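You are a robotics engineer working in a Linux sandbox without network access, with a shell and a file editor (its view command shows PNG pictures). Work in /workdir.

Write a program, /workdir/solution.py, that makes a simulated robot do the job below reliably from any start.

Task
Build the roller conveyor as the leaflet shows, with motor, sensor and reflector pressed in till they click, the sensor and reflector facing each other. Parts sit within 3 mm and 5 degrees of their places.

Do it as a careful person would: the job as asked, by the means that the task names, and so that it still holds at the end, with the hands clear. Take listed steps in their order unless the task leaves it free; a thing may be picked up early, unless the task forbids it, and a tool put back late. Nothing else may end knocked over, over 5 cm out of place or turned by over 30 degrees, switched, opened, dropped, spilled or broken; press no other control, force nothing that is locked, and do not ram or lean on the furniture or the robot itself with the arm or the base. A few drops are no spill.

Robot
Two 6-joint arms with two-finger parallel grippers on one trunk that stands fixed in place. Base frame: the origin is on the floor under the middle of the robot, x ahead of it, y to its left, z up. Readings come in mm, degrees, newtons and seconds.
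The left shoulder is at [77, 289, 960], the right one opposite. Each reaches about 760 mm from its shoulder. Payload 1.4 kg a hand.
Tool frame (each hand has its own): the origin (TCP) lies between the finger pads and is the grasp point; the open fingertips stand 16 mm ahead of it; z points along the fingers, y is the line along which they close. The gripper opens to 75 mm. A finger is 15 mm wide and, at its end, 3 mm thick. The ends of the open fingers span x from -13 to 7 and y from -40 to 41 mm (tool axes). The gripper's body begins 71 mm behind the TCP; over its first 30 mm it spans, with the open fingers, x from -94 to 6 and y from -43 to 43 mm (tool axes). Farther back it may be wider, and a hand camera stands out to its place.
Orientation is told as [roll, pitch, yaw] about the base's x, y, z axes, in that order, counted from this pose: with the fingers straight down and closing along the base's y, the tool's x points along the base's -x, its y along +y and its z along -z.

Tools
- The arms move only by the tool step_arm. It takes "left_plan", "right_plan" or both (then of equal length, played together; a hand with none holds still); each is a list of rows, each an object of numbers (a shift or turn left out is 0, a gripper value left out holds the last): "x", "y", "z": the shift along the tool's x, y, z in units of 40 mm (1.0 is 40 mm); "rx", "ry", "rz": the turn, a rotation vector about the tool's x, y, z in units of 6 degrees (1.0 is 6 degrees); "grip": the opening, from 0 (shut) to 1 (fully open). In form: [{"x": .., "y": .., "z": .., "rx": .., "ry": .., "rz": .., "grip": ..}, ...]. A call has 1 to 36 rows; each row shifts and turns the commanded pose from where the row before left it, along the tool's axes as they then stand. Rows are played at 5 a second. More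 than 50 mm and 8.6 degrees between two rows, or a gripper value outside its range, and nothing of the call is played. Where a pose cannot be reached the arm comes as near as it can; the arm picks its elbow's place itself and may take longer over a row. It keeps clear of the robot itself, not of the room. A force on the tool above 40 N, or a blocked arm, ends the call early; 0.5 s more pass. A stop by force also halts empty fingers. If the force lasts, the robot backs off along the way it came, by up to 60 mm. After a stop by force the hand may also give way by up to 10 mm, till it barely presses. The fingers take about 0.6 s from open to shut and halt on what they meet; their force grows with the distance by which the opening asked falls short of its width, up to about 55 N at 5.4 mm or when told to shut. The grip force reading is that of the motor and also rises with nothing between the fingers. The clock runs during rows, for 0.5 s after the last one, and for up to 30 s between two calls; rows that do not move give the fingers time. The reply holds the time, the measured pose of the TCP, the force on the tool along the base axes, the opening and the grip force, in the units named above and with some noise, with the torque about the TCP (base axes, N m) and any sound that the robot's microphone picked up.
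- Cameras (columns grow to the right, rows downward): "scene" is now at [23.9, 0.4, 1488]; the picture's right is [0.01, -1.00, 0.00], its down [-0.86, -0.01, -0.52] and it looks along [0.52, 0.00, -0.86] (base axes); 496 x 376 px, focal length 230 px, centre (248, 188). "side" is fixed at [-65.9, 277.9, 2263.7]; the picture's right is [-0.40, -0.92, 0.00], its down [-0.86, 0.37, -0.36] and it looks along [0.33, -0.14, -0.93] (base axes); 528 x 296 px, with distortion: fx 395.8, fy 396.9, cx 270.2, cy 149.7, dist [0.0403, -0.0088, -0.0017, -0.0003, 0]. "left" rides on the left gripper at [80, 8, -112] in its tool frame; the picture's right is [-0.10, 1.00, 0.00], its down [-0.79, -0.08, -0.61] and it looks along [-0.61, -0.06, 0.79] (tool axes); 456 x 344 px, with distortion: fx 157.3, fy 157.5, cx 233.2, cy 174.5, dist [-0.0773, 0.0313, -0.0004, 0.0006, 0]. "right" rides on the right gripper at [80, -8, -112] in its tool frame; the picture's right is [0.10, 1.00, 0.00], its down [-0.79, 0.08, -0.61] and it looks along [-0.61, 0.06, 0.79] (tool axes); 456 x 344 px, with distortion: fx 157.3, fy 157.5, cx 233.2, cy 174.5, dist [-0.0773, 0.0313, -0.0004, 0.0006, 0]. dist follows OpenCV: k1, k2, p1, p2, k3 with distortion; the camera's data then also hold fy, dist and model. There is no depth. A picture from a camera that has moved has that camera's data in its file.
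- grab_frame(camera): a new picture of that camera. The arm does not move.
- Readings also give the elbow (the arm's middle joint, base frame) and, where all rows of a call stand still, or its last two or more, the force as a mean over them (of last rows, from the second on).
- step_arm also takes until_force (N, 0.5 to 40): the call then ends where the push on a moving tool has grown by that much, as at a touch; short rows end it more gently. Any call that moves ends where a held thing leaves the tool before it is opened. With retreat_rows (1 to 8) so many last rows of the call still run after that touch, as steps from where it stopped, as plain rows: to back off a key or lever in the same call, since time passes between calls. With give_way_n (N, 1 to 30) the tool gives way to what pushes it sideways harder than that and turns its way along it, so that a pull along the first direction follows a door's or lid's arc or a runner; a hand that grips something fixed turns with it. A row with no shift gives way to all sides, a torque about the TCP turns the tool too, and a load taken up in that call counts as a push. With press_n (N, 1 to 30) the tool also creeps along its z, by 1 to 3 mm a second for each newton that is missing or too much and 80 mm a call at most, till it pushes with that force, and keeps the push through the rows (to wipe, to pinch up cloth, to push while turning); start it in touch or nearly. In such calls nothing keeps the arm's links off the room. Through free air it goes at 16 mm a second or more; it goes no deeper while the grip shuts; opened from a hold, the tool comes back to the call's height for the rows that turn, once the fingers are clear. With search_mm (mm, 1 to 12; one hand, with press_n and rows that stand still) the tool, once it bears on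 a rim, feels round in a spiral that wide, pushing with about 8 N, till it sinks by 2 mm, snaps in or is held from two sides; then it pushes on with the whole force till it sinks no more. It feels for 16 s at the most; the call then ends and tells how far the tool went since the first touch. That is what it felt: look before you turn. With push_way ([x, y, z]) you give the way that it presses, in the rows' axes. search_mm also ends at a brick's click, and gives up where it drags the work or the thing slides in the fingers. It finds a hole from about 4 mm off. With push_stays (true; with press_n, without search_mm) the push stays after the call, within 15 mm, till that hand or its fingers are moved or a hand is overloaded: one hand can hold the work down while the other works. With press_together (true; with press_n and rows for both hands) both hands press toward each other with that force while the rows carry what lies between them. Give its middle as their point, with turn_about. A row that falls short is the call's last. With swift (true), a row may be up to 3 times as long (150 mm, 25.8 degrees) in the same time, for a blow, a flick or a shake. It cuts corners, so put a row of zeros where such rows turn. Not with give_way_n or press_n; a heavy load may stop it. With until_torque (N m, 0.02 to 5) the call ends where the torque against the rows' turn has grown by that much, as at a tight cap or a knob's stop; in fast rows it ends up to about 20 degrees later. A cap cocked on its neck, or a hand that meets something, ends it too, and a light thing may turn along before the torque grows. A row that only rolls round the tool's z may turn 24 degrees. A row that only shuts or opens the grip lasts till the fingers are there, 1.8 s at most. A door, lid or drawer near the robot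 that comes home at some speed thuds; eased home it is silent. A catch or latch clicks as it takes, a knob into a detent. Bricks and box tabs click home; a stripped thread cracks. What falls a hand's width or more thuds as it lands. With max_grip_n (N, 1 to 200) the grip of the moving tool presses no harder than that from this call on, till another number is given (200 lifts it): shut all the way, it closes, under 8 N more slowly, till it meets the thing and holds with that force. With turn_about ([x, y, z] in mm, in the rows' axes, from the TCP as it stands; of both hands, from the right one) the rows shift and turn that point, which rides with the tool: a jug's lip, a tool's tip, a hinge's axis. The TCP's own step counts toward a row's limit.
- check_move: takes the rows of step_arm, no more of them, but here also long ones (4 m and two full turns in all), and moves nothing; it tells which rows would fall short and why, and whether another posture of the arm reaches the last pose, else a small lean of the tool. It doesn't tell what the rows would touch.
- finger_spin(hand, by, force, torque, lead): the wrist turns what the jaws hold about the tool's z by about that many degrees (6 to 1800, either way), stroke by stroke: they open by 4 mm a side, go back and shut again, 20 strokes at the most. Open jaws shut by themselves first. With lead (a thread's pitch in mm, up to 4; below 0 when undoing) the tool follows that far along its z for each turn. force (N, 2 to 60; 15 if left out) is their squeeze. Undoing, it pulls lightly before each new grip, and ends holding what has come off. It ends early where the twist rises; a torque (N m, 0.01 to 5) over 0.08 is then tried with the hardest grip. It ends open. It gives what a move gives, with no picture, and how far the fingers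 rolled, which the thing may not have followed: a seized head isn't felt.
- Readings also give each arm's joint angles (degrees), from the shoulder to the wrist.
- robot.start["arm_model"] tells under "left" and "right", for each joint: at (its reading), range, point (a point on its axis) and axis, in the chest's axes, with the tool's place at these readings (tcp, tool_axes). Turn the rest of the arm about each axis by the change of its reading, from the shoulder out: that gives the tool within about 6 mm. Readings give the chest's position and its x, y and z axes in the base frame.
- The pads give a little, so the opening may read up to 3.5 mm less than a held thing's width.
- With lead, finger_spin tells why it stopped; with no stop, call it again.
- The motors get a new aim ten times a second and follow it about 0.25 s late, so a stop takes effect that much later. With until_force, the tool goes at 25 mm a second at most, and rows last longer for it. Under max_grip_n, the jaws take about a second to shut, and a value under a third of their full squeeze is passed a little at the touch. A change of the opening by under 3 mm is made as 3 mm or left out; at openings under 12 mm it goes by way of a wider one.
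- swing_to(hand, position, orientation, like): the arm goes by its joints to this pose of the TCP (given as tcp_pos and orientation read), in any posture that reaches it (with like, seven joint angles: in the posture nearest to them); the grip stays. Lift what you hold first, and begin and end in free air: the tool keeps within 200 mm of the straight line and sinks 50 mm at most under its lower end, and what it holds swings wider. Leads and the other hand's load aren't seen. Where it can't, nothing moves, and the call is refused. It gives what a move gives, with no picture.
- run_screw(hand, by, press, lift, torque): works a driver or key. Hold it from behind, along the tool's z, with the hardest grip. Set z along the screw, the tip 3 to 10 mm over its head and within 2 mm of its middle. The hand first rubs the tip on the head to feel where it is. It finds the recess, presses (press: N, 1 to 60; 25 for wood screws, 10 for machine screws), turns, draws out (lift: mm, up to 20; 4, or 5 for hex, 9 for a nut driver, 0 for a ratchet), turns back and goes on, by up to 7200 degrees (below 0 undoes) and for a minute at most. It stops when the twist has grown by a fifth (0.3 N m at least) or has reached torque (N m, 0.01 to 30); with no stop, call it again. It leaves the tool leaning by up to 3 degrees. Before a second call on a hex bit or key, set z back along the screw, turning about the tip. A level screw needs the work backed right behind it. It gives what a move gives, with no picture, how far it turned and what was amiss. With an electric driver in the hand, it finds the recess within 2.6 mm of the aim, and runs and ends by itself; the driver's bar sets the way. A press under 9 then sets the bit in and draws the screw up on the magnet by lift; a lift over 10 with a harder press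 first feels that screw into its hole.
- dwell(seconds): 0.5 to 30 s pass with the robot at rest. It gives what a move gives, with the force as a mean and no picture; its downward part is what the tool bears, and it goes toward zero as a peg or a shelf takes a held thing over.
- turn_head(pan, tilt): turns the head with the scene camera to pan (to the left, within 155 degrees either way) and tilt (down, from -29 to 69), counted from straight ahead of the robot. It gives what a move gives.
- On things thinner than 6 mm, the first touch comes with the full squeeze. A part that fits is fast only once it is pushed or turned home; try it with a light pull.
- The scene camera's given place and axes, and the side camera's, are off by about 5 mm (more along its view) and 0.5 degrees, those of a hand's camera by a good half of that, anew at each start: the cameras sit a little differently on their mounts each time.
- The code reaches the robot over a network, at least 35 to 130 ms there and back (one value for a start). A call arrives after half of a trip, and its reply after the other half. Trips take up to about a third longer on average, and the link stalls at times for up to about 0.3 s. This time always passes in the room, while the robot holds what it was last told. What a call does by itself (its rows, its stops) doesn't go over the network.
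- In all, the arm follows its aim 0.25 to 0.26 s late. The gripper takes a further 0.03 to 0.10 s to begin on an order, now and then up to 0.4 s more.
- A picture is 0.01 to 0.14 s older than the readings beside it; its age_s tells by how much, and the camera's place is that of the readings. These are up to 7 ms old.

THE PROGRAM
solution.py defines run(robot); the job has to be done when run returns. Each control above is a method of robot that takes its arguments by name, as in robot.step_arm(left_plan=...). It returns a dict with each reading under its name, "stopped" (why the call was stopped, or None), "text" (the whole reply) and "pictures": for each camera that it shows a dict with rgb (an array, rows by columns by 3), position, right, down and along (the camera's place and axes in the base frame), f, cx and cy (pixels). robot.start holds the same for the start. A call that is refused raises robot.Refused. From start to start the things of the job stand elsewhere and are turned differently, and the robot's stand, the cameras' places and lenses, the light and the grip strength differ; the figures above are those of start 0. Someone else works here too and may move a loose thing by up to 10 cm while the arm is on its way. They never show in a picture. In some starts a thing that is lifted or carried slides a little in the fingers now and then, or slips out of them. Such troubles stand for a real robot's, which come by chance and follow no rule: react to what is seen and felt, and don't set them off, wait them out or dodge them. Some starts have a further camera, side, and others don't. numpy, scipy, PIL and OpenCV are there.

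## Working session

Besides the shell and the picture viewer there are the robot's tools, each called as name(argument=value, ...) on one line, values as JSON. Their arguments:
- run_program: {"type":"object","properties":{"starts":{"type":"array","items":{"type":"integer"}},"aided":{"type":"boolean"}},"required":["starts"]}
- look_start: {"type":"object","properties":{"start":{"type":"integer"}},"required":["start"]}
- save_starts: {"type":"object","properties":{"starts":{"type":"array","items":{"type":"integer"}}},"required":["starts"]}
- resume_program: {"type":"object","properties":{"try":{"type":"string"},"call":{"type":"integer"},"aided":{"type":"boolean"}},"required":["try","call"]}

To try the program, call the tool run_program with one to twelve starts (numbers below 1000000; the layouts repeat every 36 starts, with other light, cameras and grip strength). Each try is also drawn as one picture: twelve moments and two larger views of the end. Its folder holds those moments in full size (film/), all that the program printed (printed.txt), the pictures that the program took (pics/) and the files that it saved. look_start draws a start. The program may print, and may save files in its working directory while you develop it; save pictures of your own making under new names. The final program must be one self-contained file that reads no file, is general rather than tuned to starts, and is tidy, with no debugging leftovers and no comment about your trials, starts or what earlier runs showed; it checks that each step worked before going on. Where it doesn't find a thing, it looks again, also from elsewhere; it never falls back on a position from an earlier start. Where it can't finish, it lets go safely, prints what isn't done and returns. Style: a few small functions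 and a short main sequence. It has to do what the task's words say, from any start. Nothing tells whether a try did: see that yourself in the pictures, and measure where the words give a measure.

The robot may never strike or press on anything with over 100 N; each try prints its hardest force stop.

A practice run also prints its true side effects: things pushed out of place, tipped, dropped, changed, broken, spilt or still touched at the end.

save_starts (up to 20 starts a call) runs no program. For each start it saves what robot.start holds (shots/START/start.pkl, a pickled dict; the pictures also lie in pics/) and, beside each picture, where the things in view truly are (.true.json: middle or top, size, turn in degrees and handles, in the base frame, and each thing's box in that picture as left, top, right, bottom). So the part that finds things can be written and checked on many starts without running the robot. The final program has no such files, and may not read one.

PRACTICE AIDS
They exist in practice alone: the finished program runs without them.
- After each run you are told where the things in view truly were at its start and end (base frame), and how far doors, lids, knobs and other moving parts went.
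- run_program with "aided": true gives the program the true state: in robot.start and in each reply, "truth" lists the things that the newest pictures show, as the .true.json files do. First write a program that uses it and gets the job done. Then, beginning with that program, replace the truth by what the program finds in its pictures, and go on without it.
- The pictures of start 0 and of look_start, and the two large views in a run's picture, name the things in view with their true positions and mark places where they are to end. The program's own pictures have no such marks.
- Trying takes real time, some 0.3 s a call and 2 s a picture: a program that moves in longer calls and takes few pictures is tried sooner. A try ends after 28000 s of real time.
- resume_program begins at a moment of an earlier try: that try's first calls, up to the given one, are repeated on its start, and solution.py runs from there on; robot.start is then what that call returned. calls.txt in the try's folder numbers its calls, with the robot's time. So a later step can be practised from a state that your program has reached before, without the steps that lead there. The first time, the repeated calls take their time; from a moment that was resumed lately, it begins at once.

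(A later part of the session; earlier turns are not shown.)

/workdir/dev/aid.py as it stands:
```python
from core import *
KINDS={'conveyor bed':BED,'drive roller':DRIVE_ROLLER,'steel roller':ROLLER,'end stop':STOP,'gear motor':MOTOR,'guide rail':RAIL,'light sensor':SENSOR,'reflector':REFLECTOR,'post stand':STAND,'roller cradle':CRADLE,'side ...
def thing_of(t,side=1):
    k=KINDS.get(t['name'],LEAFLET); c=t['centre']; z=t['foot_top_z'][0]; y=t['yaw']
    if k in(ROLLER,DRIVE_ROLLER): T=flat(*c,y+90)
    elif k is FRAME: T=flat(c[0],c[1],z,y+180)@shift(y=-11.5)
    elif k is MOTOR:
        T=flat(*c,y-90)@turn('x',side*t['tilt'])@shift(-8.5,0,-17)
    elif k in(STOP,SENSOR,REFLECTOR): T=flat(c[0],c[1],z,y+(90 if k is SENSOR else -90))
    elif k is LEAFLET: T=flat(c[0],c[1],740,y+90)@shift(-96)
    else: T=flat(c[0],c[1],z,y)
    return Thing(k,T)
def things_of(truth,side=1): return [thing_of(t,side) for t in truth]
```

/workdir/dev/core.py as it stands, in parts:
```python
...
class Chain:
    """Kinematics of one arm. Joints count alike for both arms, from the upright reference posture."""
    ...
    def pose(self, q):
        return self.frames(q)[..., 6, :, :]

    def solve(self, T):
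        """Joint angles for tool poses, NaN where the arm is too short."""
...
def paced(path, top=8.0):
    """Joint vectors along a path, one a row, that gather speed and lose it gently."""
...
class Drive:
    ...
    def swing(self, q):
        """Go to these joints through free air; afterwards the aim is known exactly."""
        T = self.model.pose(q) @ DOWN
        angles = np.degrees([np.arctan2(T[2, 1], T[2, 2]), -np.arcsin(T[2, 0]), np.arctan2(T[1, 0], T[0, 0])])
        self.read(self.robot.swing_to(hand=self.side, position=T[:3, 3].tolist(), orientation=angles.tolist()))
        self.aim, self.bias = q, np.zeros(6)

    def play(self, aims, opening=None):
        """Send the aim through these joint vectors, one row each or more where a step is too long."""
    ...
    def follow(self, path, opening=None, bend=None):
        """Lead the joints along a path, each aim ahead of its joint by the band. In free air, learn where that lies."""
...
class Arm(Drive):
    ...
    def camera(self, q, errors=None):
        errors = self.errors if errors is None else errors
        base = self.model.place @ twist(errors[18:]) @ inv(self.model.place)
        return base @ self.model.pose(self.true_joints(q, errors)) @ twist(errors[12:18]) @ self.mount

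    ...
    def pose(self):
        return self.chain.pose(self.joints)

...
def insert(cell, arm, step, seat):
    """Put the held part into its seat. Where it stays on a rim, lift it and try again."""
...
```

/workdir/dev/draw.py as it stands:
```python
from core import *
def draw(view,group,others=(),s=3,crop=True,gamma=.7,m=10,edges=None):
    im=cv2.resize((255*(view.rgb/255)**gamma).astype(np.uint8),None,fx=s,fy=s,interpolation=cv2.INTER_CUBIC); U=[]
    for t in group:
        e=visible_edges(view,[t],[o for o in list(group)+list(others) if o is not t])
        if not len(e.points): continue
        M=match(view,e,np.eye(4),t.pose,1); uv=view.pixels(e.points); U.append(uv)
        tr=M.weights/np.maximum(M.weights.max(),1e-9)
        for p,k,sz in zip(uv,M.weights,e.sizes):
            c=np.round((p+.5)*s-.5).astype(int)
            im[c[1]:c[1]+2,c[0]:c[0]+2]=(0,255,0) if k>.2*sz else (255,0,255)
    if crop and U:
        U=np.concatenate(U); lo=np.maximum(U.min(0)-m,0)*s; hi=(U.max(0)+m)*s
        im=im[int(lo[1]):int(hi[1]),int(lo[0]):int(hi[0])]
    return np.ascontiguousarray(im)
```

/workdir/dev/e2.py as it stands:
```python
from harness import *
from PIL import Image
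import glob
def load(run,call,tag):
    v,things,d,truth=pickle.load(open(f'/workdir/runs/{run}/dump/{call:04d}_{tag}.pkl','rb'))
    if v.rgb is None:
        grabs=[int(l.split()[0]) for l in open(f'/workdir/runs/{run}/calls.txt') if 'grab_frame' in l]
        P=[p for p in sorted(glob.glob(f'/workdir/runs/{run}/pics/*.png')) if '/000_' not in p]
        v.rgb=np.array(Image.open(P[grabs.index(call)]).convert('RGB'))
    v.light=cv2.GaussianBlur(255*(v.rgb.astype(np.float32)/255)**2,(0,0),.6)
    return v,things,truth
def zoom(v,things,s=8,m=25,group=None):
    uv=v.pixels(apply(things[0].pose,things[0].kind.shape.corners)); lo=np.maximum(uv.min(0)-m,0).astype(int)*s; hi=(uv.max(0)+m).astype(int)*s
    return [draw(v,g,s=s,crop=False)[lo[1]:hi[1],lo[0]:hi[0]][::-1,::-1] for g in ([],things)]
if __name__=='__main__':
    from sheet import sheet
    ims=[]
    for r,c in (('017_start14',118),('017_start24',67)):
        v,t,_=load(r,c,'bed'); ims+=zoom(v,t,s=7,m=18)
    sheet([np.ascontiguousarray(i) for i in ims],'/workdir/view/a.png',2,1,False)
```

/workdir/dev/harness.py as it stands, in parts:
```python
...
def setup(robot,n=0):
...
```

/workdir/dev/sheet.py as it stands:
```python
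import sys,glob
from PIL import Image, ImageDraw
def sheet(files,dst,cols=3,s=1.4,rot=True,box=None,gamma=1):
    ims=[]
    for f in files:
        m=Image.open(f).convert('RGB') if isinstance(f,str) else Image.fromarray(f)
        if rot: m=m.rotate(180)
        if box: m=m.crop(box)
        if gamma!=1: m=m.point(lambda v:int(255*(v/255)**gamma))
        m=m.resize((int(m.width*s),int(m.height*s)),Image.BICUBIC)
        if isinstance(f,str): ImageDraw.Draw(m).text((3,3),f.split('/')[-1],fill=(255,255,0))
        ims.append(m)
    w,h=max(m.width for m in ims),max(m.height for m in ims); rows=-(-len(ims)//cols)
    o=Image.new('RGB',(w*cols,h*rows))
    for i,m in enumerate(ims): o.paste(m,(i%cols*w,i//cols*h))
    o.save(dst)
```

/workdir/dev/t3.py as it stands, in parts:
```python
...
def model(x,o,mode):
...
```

```bash
cd /workdir
cat > solution.py <<'E'
import sys; sys.path.insert(0,'/workdir/dev')
from harness import *
def run(robot):
    R=setup(robot); a=Arm(R,'left'); out={}
    for name,q in (('far',[-34.5,58,-48,-20,-8,-49]),('mid',[-20,35,-10,-45,3,10])):
        q=np.array(q,float); a.swing(a.model.solve(a.model.pose(q+[0,-5,25,-20,0,0]))); a.follow(paced([a.q,q]))
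        d=np.array([.5,-1,2,-1,.6,.6]); s=np.sign(d); b=a.band
        for mode,rows in (('step',[-1,-1,0,0]),('ramp',[-1,-1,-.5,-.2,0,0]),('slow',[-1,-1,-.7,-.45,-.25,-.1,0,0,0,0])):
            Q=[]
            for k in range(9):
                a.play([q+d*r+s*b*(-1 if r==-1 else 1) for r in rows]); Q.append(a.q-q)
            for k in range(3):
                a.play([a.aim]*2); Q.append(a.q-q)
            out[name,mode]=q,np.array(Q)
    pickle.dump(out,open('out.pkl','wb'))
E
```

```text
(no output)
```

run_program(starts=[0], aided=true)

```text
start 0: the program ran to its end; ended at 129 s after 76 calls; force stops 0; side effects: none; picture: runs/020_start0/film.png
truly, at the start (base frame, mm): conveyor bed middle [445.0, -1.0, 752.0], turned -85.0 degrees; side frame middle [452.0, 310.0, 775.0], turned -82.0 degrees; guide rail middle [287.0, 340.0, 748.0], turned 55.0 degrees; side frame middle [644.0, 374.0, 775.0], turned 116.0 degrees; guide rail middle [385.0, 346.0, 748.0], turned -90.0 degrees; drive roller middle [475.0, -486.0, 751.0], turned 98.0 degrees; steel roller middle [258.0, -290.0, 751.0], turned -180.0 degrees; steel roller middle [286.0, -128.0, 751.0], turned 167.0 degrees; steel roller middle [373.0, -249.0, 759.0], turned -90.0 degrees; steel roller middle [571.0, -265.0, 751.0], turned 166.0 degrees; end stop middle [385.0, -441.0, 770.0], turned -96.0 degrees; gear motor middle [641.0, -377.0, 754.0], turned -37.0 degrees; light sensor middle [493.0, -261.0, 800.0], turned -83.0 degrees; reflector middle [500.0, -325.0, 800.0], turned -83.0 degrees; roller cradle middle [373.0, -292.0, 746.0], turned -90.0 degrees; post stand middle [496.0, -293.0, 749.0], turned -83.0 degrees
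truly, at the end (base frame, mm): conveyor bed middle [445.0, -1.0, 752.0], turned -85.0 degrees; side frame middle [452.0, 310.0, 775.0], turned -82.0 degrees; guide rail middle [287.0, 340.0, 748.0], turned 55.0 degrees; side frame middle [644.0, 374.0, 775.0], turned 116.0 degrees; guide rail middle [385.0, 346.0, 748.0], turned -90.0 degrees; drive roller middle [475.0, -486.0, 751.0], turned 98.0 degrees; steel roller middle [258.0, -290.0, 751.0], turned -180.0 degrees; steel roller middle [286.0, -128.0, 751.0], turned 167.0 degrees; steel roller middle [373.0, -249.0, 759.0], turned -90.0 degrees; steel roller middle [571.0, -265.0, 751.0], turned 166.0 degrees; end stop middle [385.0, -441.0, 770.0], turned -96.0 degrees; gear motor middle [641.0, -377.0, 754.0], turned -37.0 degrees; light sensor middle [493.0, -261.0, 800.0], turned -83.0 degrees; reflector middle [500.0, -325.0, 800.0], turned -83.0 degrees; conveyor leaflet middle [712.0, 23.0, 873.0], turned -87.0 degrees; roller cradle middle [373.0, -292.0, 746.0], turned -90.0 degrees
```

```bash
cd /workdir/dev; python - <<'E'
from harness import *
np.set_printoptions(precision=2,suppress=True,linewidth=170)
out=pickle.load(open('../runs/020_start0/out.pkl','rb')); ch=Chain(pickle.load(open('../shots/0/start.pkl','rb')),'left')
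for k,(q,Q) in out.items():
    P=ch.pose(q+Q)[:,:3,3]-ch.pose(q)[:3,3]
    print(k,'mean',Q[:9].mean(0),'sd',Q[:9].std(0),'tcp sd',P[:9].std(0))
    if k[1]=='ramp': print(np.c_[Q,P])
E
```

```text
('far', 'step') mean [-0.03  0.17  0.33 -0.03 -0.   -0.2 ] sd [0.04 0.35 0.97 0.45 0.03 0.15] tcp sd [1.71 1.05 3.22]
('far', 'ramp') mean [ 0.03  0.86 -1.3   0.85 -0.04 -0.09] sd [0.04 0.17 0.79 0.46 0.06 0.09] tcp sd [1.   0.69 2.78]
[[-0.02  0.79 -1.09  0.82  0.03  0.09 -0.45  0.17 -1.92]
 [ 0.01  0.7  -1.34  1.05 -0.02 -0.11 -0.15  0.17 -0.02]
 [ 0.1   0.74 -0.91  0.72 -0.01 -0.12  0.05  1.07 -2.32]
 [ 0.1   0.75 -1.9   1.08 -0.02 -0.22  2.05 -0.23  2.08]
 [ 0.    0.94 -1.9   1.16  0.03 -0.07  1.05 -0.53  0.48]
 [ 0.04  0.91 -0.84  0.57 -0.08 -0.17 -0.25  0.37 -4.02]
 [ 0.    0.73 -0.47  0.21 -0.07 -0.01 -0.25 -0.03 -4.12]
 [ 0.01  0.87 -0.31  0.27 -0.12 -0.08 -1.15  0.57 -6.12]
 [-0.    1.28 -2.98  1.77 -0.13 -0.14  1.65 -1.53  2.38]
 [ 0.01  1.25 -2.92  1.73 -0.12 -0.05  1.65 -1.43  2.38]
 [ 0.01  1.25 -2.92  1.73 -0.12 -0.05  1.65 -1.43  2.38]
 [ 0.02  1.22 -2.87  1.71 -0.12 -0.06  1.65 -1.33  2.38]]
('far', 'slow') mean [-0.    1.64 -2.67  1.57 -0.02 -0.11] sd [0.06 0.31 0.74 0.4  0.09 0.16] tcp sd [0.98 0.53 2.  ]
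('mid', 'step') mean [ 0.14  0.23  0.11  0.25 -0.23 -0.23] sd [0.06 0.13 0.45 0.23 0.07 0.1 ] tcp sd [1.32 0.61 1.61]
('mid', 'ramp') mean [ 0.15  0.3   0.2  -0.06 -0.24 -0.23] sd [0.07 0.12 0.25 0.17 0.07 0.08] tcp sd [0.71 0.49 0.65]
[[ 0.17  0.41 -0.09  0.07 -0.14 -0.09 -0.01  1.12 -2.72]
 [ 0.08  0.32  0.13  0.03 -0.19 -0.18 -1.11  0.62 -3.12]
 [ 0.13  0.36  0.42 -0.2  -0.19 -0.13 -1.51  1.12 -4.72]
 [ 0.11  0.38 -0.15 -0.04 -0.15 -0.23  0.59  0.42 -2.12]
 [ 0.16  0.4   0.07  0.1  -0.24 -0.26 -1.01  1.22 -3.52]
 [ 0.2   0.25  0.31 -0.08 -0.23 -0.3  -1.11  1.62 -3.42]
 [ 0.21  0.31  0.16 -0.02 -0.34 -0.31 -0.81  1.32 -3.22]
 [ 0.25  0.27  0.24  0.04 -0.37 -0.34 -1.31  1.72 -3.32]
 [ 0.03  0.01  0.74 -0.48 -0.27 -0.24 -1.81  0.22 -3.42]
 [ 0.06  0.01  0.73 -0.49 -0.35 -0.18 -1.71  0.22 -3.42]
 [ 0.08  0.01  0.74 -0.5  -0.36 -0.19 -1.71  0.32 -3.42]
 [ 0.05  0.01  0.72 -0.47 -0.25 -0.17 -1.71  0.42 -3.42]]
('mid', 'slow') mean [ 0.05  0.25  0.46 -0.19 -0.06 -0.12] sd [0.06 0.11 0.22 0.14 0.12 0.14] tcp sd [0.47 0.71 0.79]
```

```bash
cd /workdir/dev
cat > z.py <<'E'
import sys
from e2 import *
from sheet import sheet
def show(run,items,s=4,m=45,cols=4,both=False):
    ims=[]
    for c,t in items:
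        v,things,_=load(run,c,t); z=zoom(v,things,s,m); ims+=z if both else z[1:]
    sheet([np.ascontiguousarray(i) for i in ims],'/workdir/view/a.png',cols,1,False)
if __name__=='__main__':
    show(sys.argv[1],[(int(a.split('_')[0]),a.split('_')[1]) for a in sys.argv[5:]],int(sys.argv[2]),int(sys.argv[3]),int(sys.argv[4]))
E
python z.py 019_start14 3 45 4 52_close 59_close 62_close 64_load 71_close 78_close 84_close; awk '$1>=51 && $1<=64' ../runs/019_start14/trace.txt | cut -c1-150
```

```text
51 r 25 q -5.32 72.32 -57.19 -64.72 -6.45 -5.29 lag 0.36 1.97 -0.15 -0.51 -0.33 -0.54 bias 0.11 -0.53 0.28 -0.52 0.04 -0.13 F [0.6, -0.8, 1.5] w 75.0
53 r 7 q -5.29 76.27 -55.26 -69.06 -6.73 -6.01 lag 0.42 1.63 0.02 -0.96 -0.69 -0.40 bias 0.09 0.15 0.28 -0.27 0.12 -0.09 F [-3.3, 0.0, 1.9] w 75.0
54 r 3 q -5.28 76.35 -56.74 -70.08 -6.78 -5.73 lag 0.24 0.80 0.07 -0.22 -0.21 0.45 bias 0.09 0.22 -0.10 -0.30 0.03 -0.02 F [-6.9, 0.7, 1.0] w 75.0
55 r 5 q -5.33 77.12 -56.58 -68.60 -6.62 -5.65 lag 0.29 0.03 1.46 -0.03 -0.37 0.14 bias 0.09 0.22 0.24 -0.02 0.03 -0.03 F [4.4, -0.3, 1.4] w 75.0
56 r 5 q -5.33 76.37 -58.31 -67.65 -6.58 -6.00 lag 0.24 0.77 0.30 0.07 -0.30 -0.40 bias 0.09 0.22 0.48 -0.27 0.03 -0.03 F [-10.1, -0.2, 0.9] w 75.0
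57 r 5 q -5.30 78.10 -56.00 -68.90 -6.70 -5.80 lag 0.21 -0.95 1.26 -1.24 -0.14 0.55 bias 0.09 0.22 0.69 -0.38 0.03 0.02 F [6.2, -0.8, 0.4] w 75.0
58 r 5 q -5.30 77.36 -55.04 -69.97 -6.65 -5.85 lag 0.21 -2.14 0.03 -0.27 -0.19 0.33 bias 0.09 0.22 0.64 -0.48 0.03 0.04 F [-2.2, 0.1, -2.9] w 75.0
60 r 5 q -5.22 79.03 -54.29 -72.74 -7.10 -5.99 lag 0.42 1.75 0.02 -1.14 -0.72 -0.44 bias 0.09 -0.32 0.64 -0.15 0.03 0.04 F [0.3, -1.4, 4.1] w 74.9
61 r 5 q -5.25 78.82 -53.93 -73.82 -6.95 -5.93 lag 0.27 0.85 0.96 -1.66 -0.48 -0.26 bias 0.09 -0.01 0.11 -0.30 -0.04 0.05 F [-1.6, -0.6, 1.4] w 75.0
63 r 2 q -5.24 78.67 -53.39 -74.71 -7.08 -5.94 lag 0.26 1.00 0.41 -0.77 -0.35 -0.25 bias 0.09 -0.01 0.17 -0.79 -0.04 0.05 F [-10.5, 0.2, 1.9] w 57.6
```

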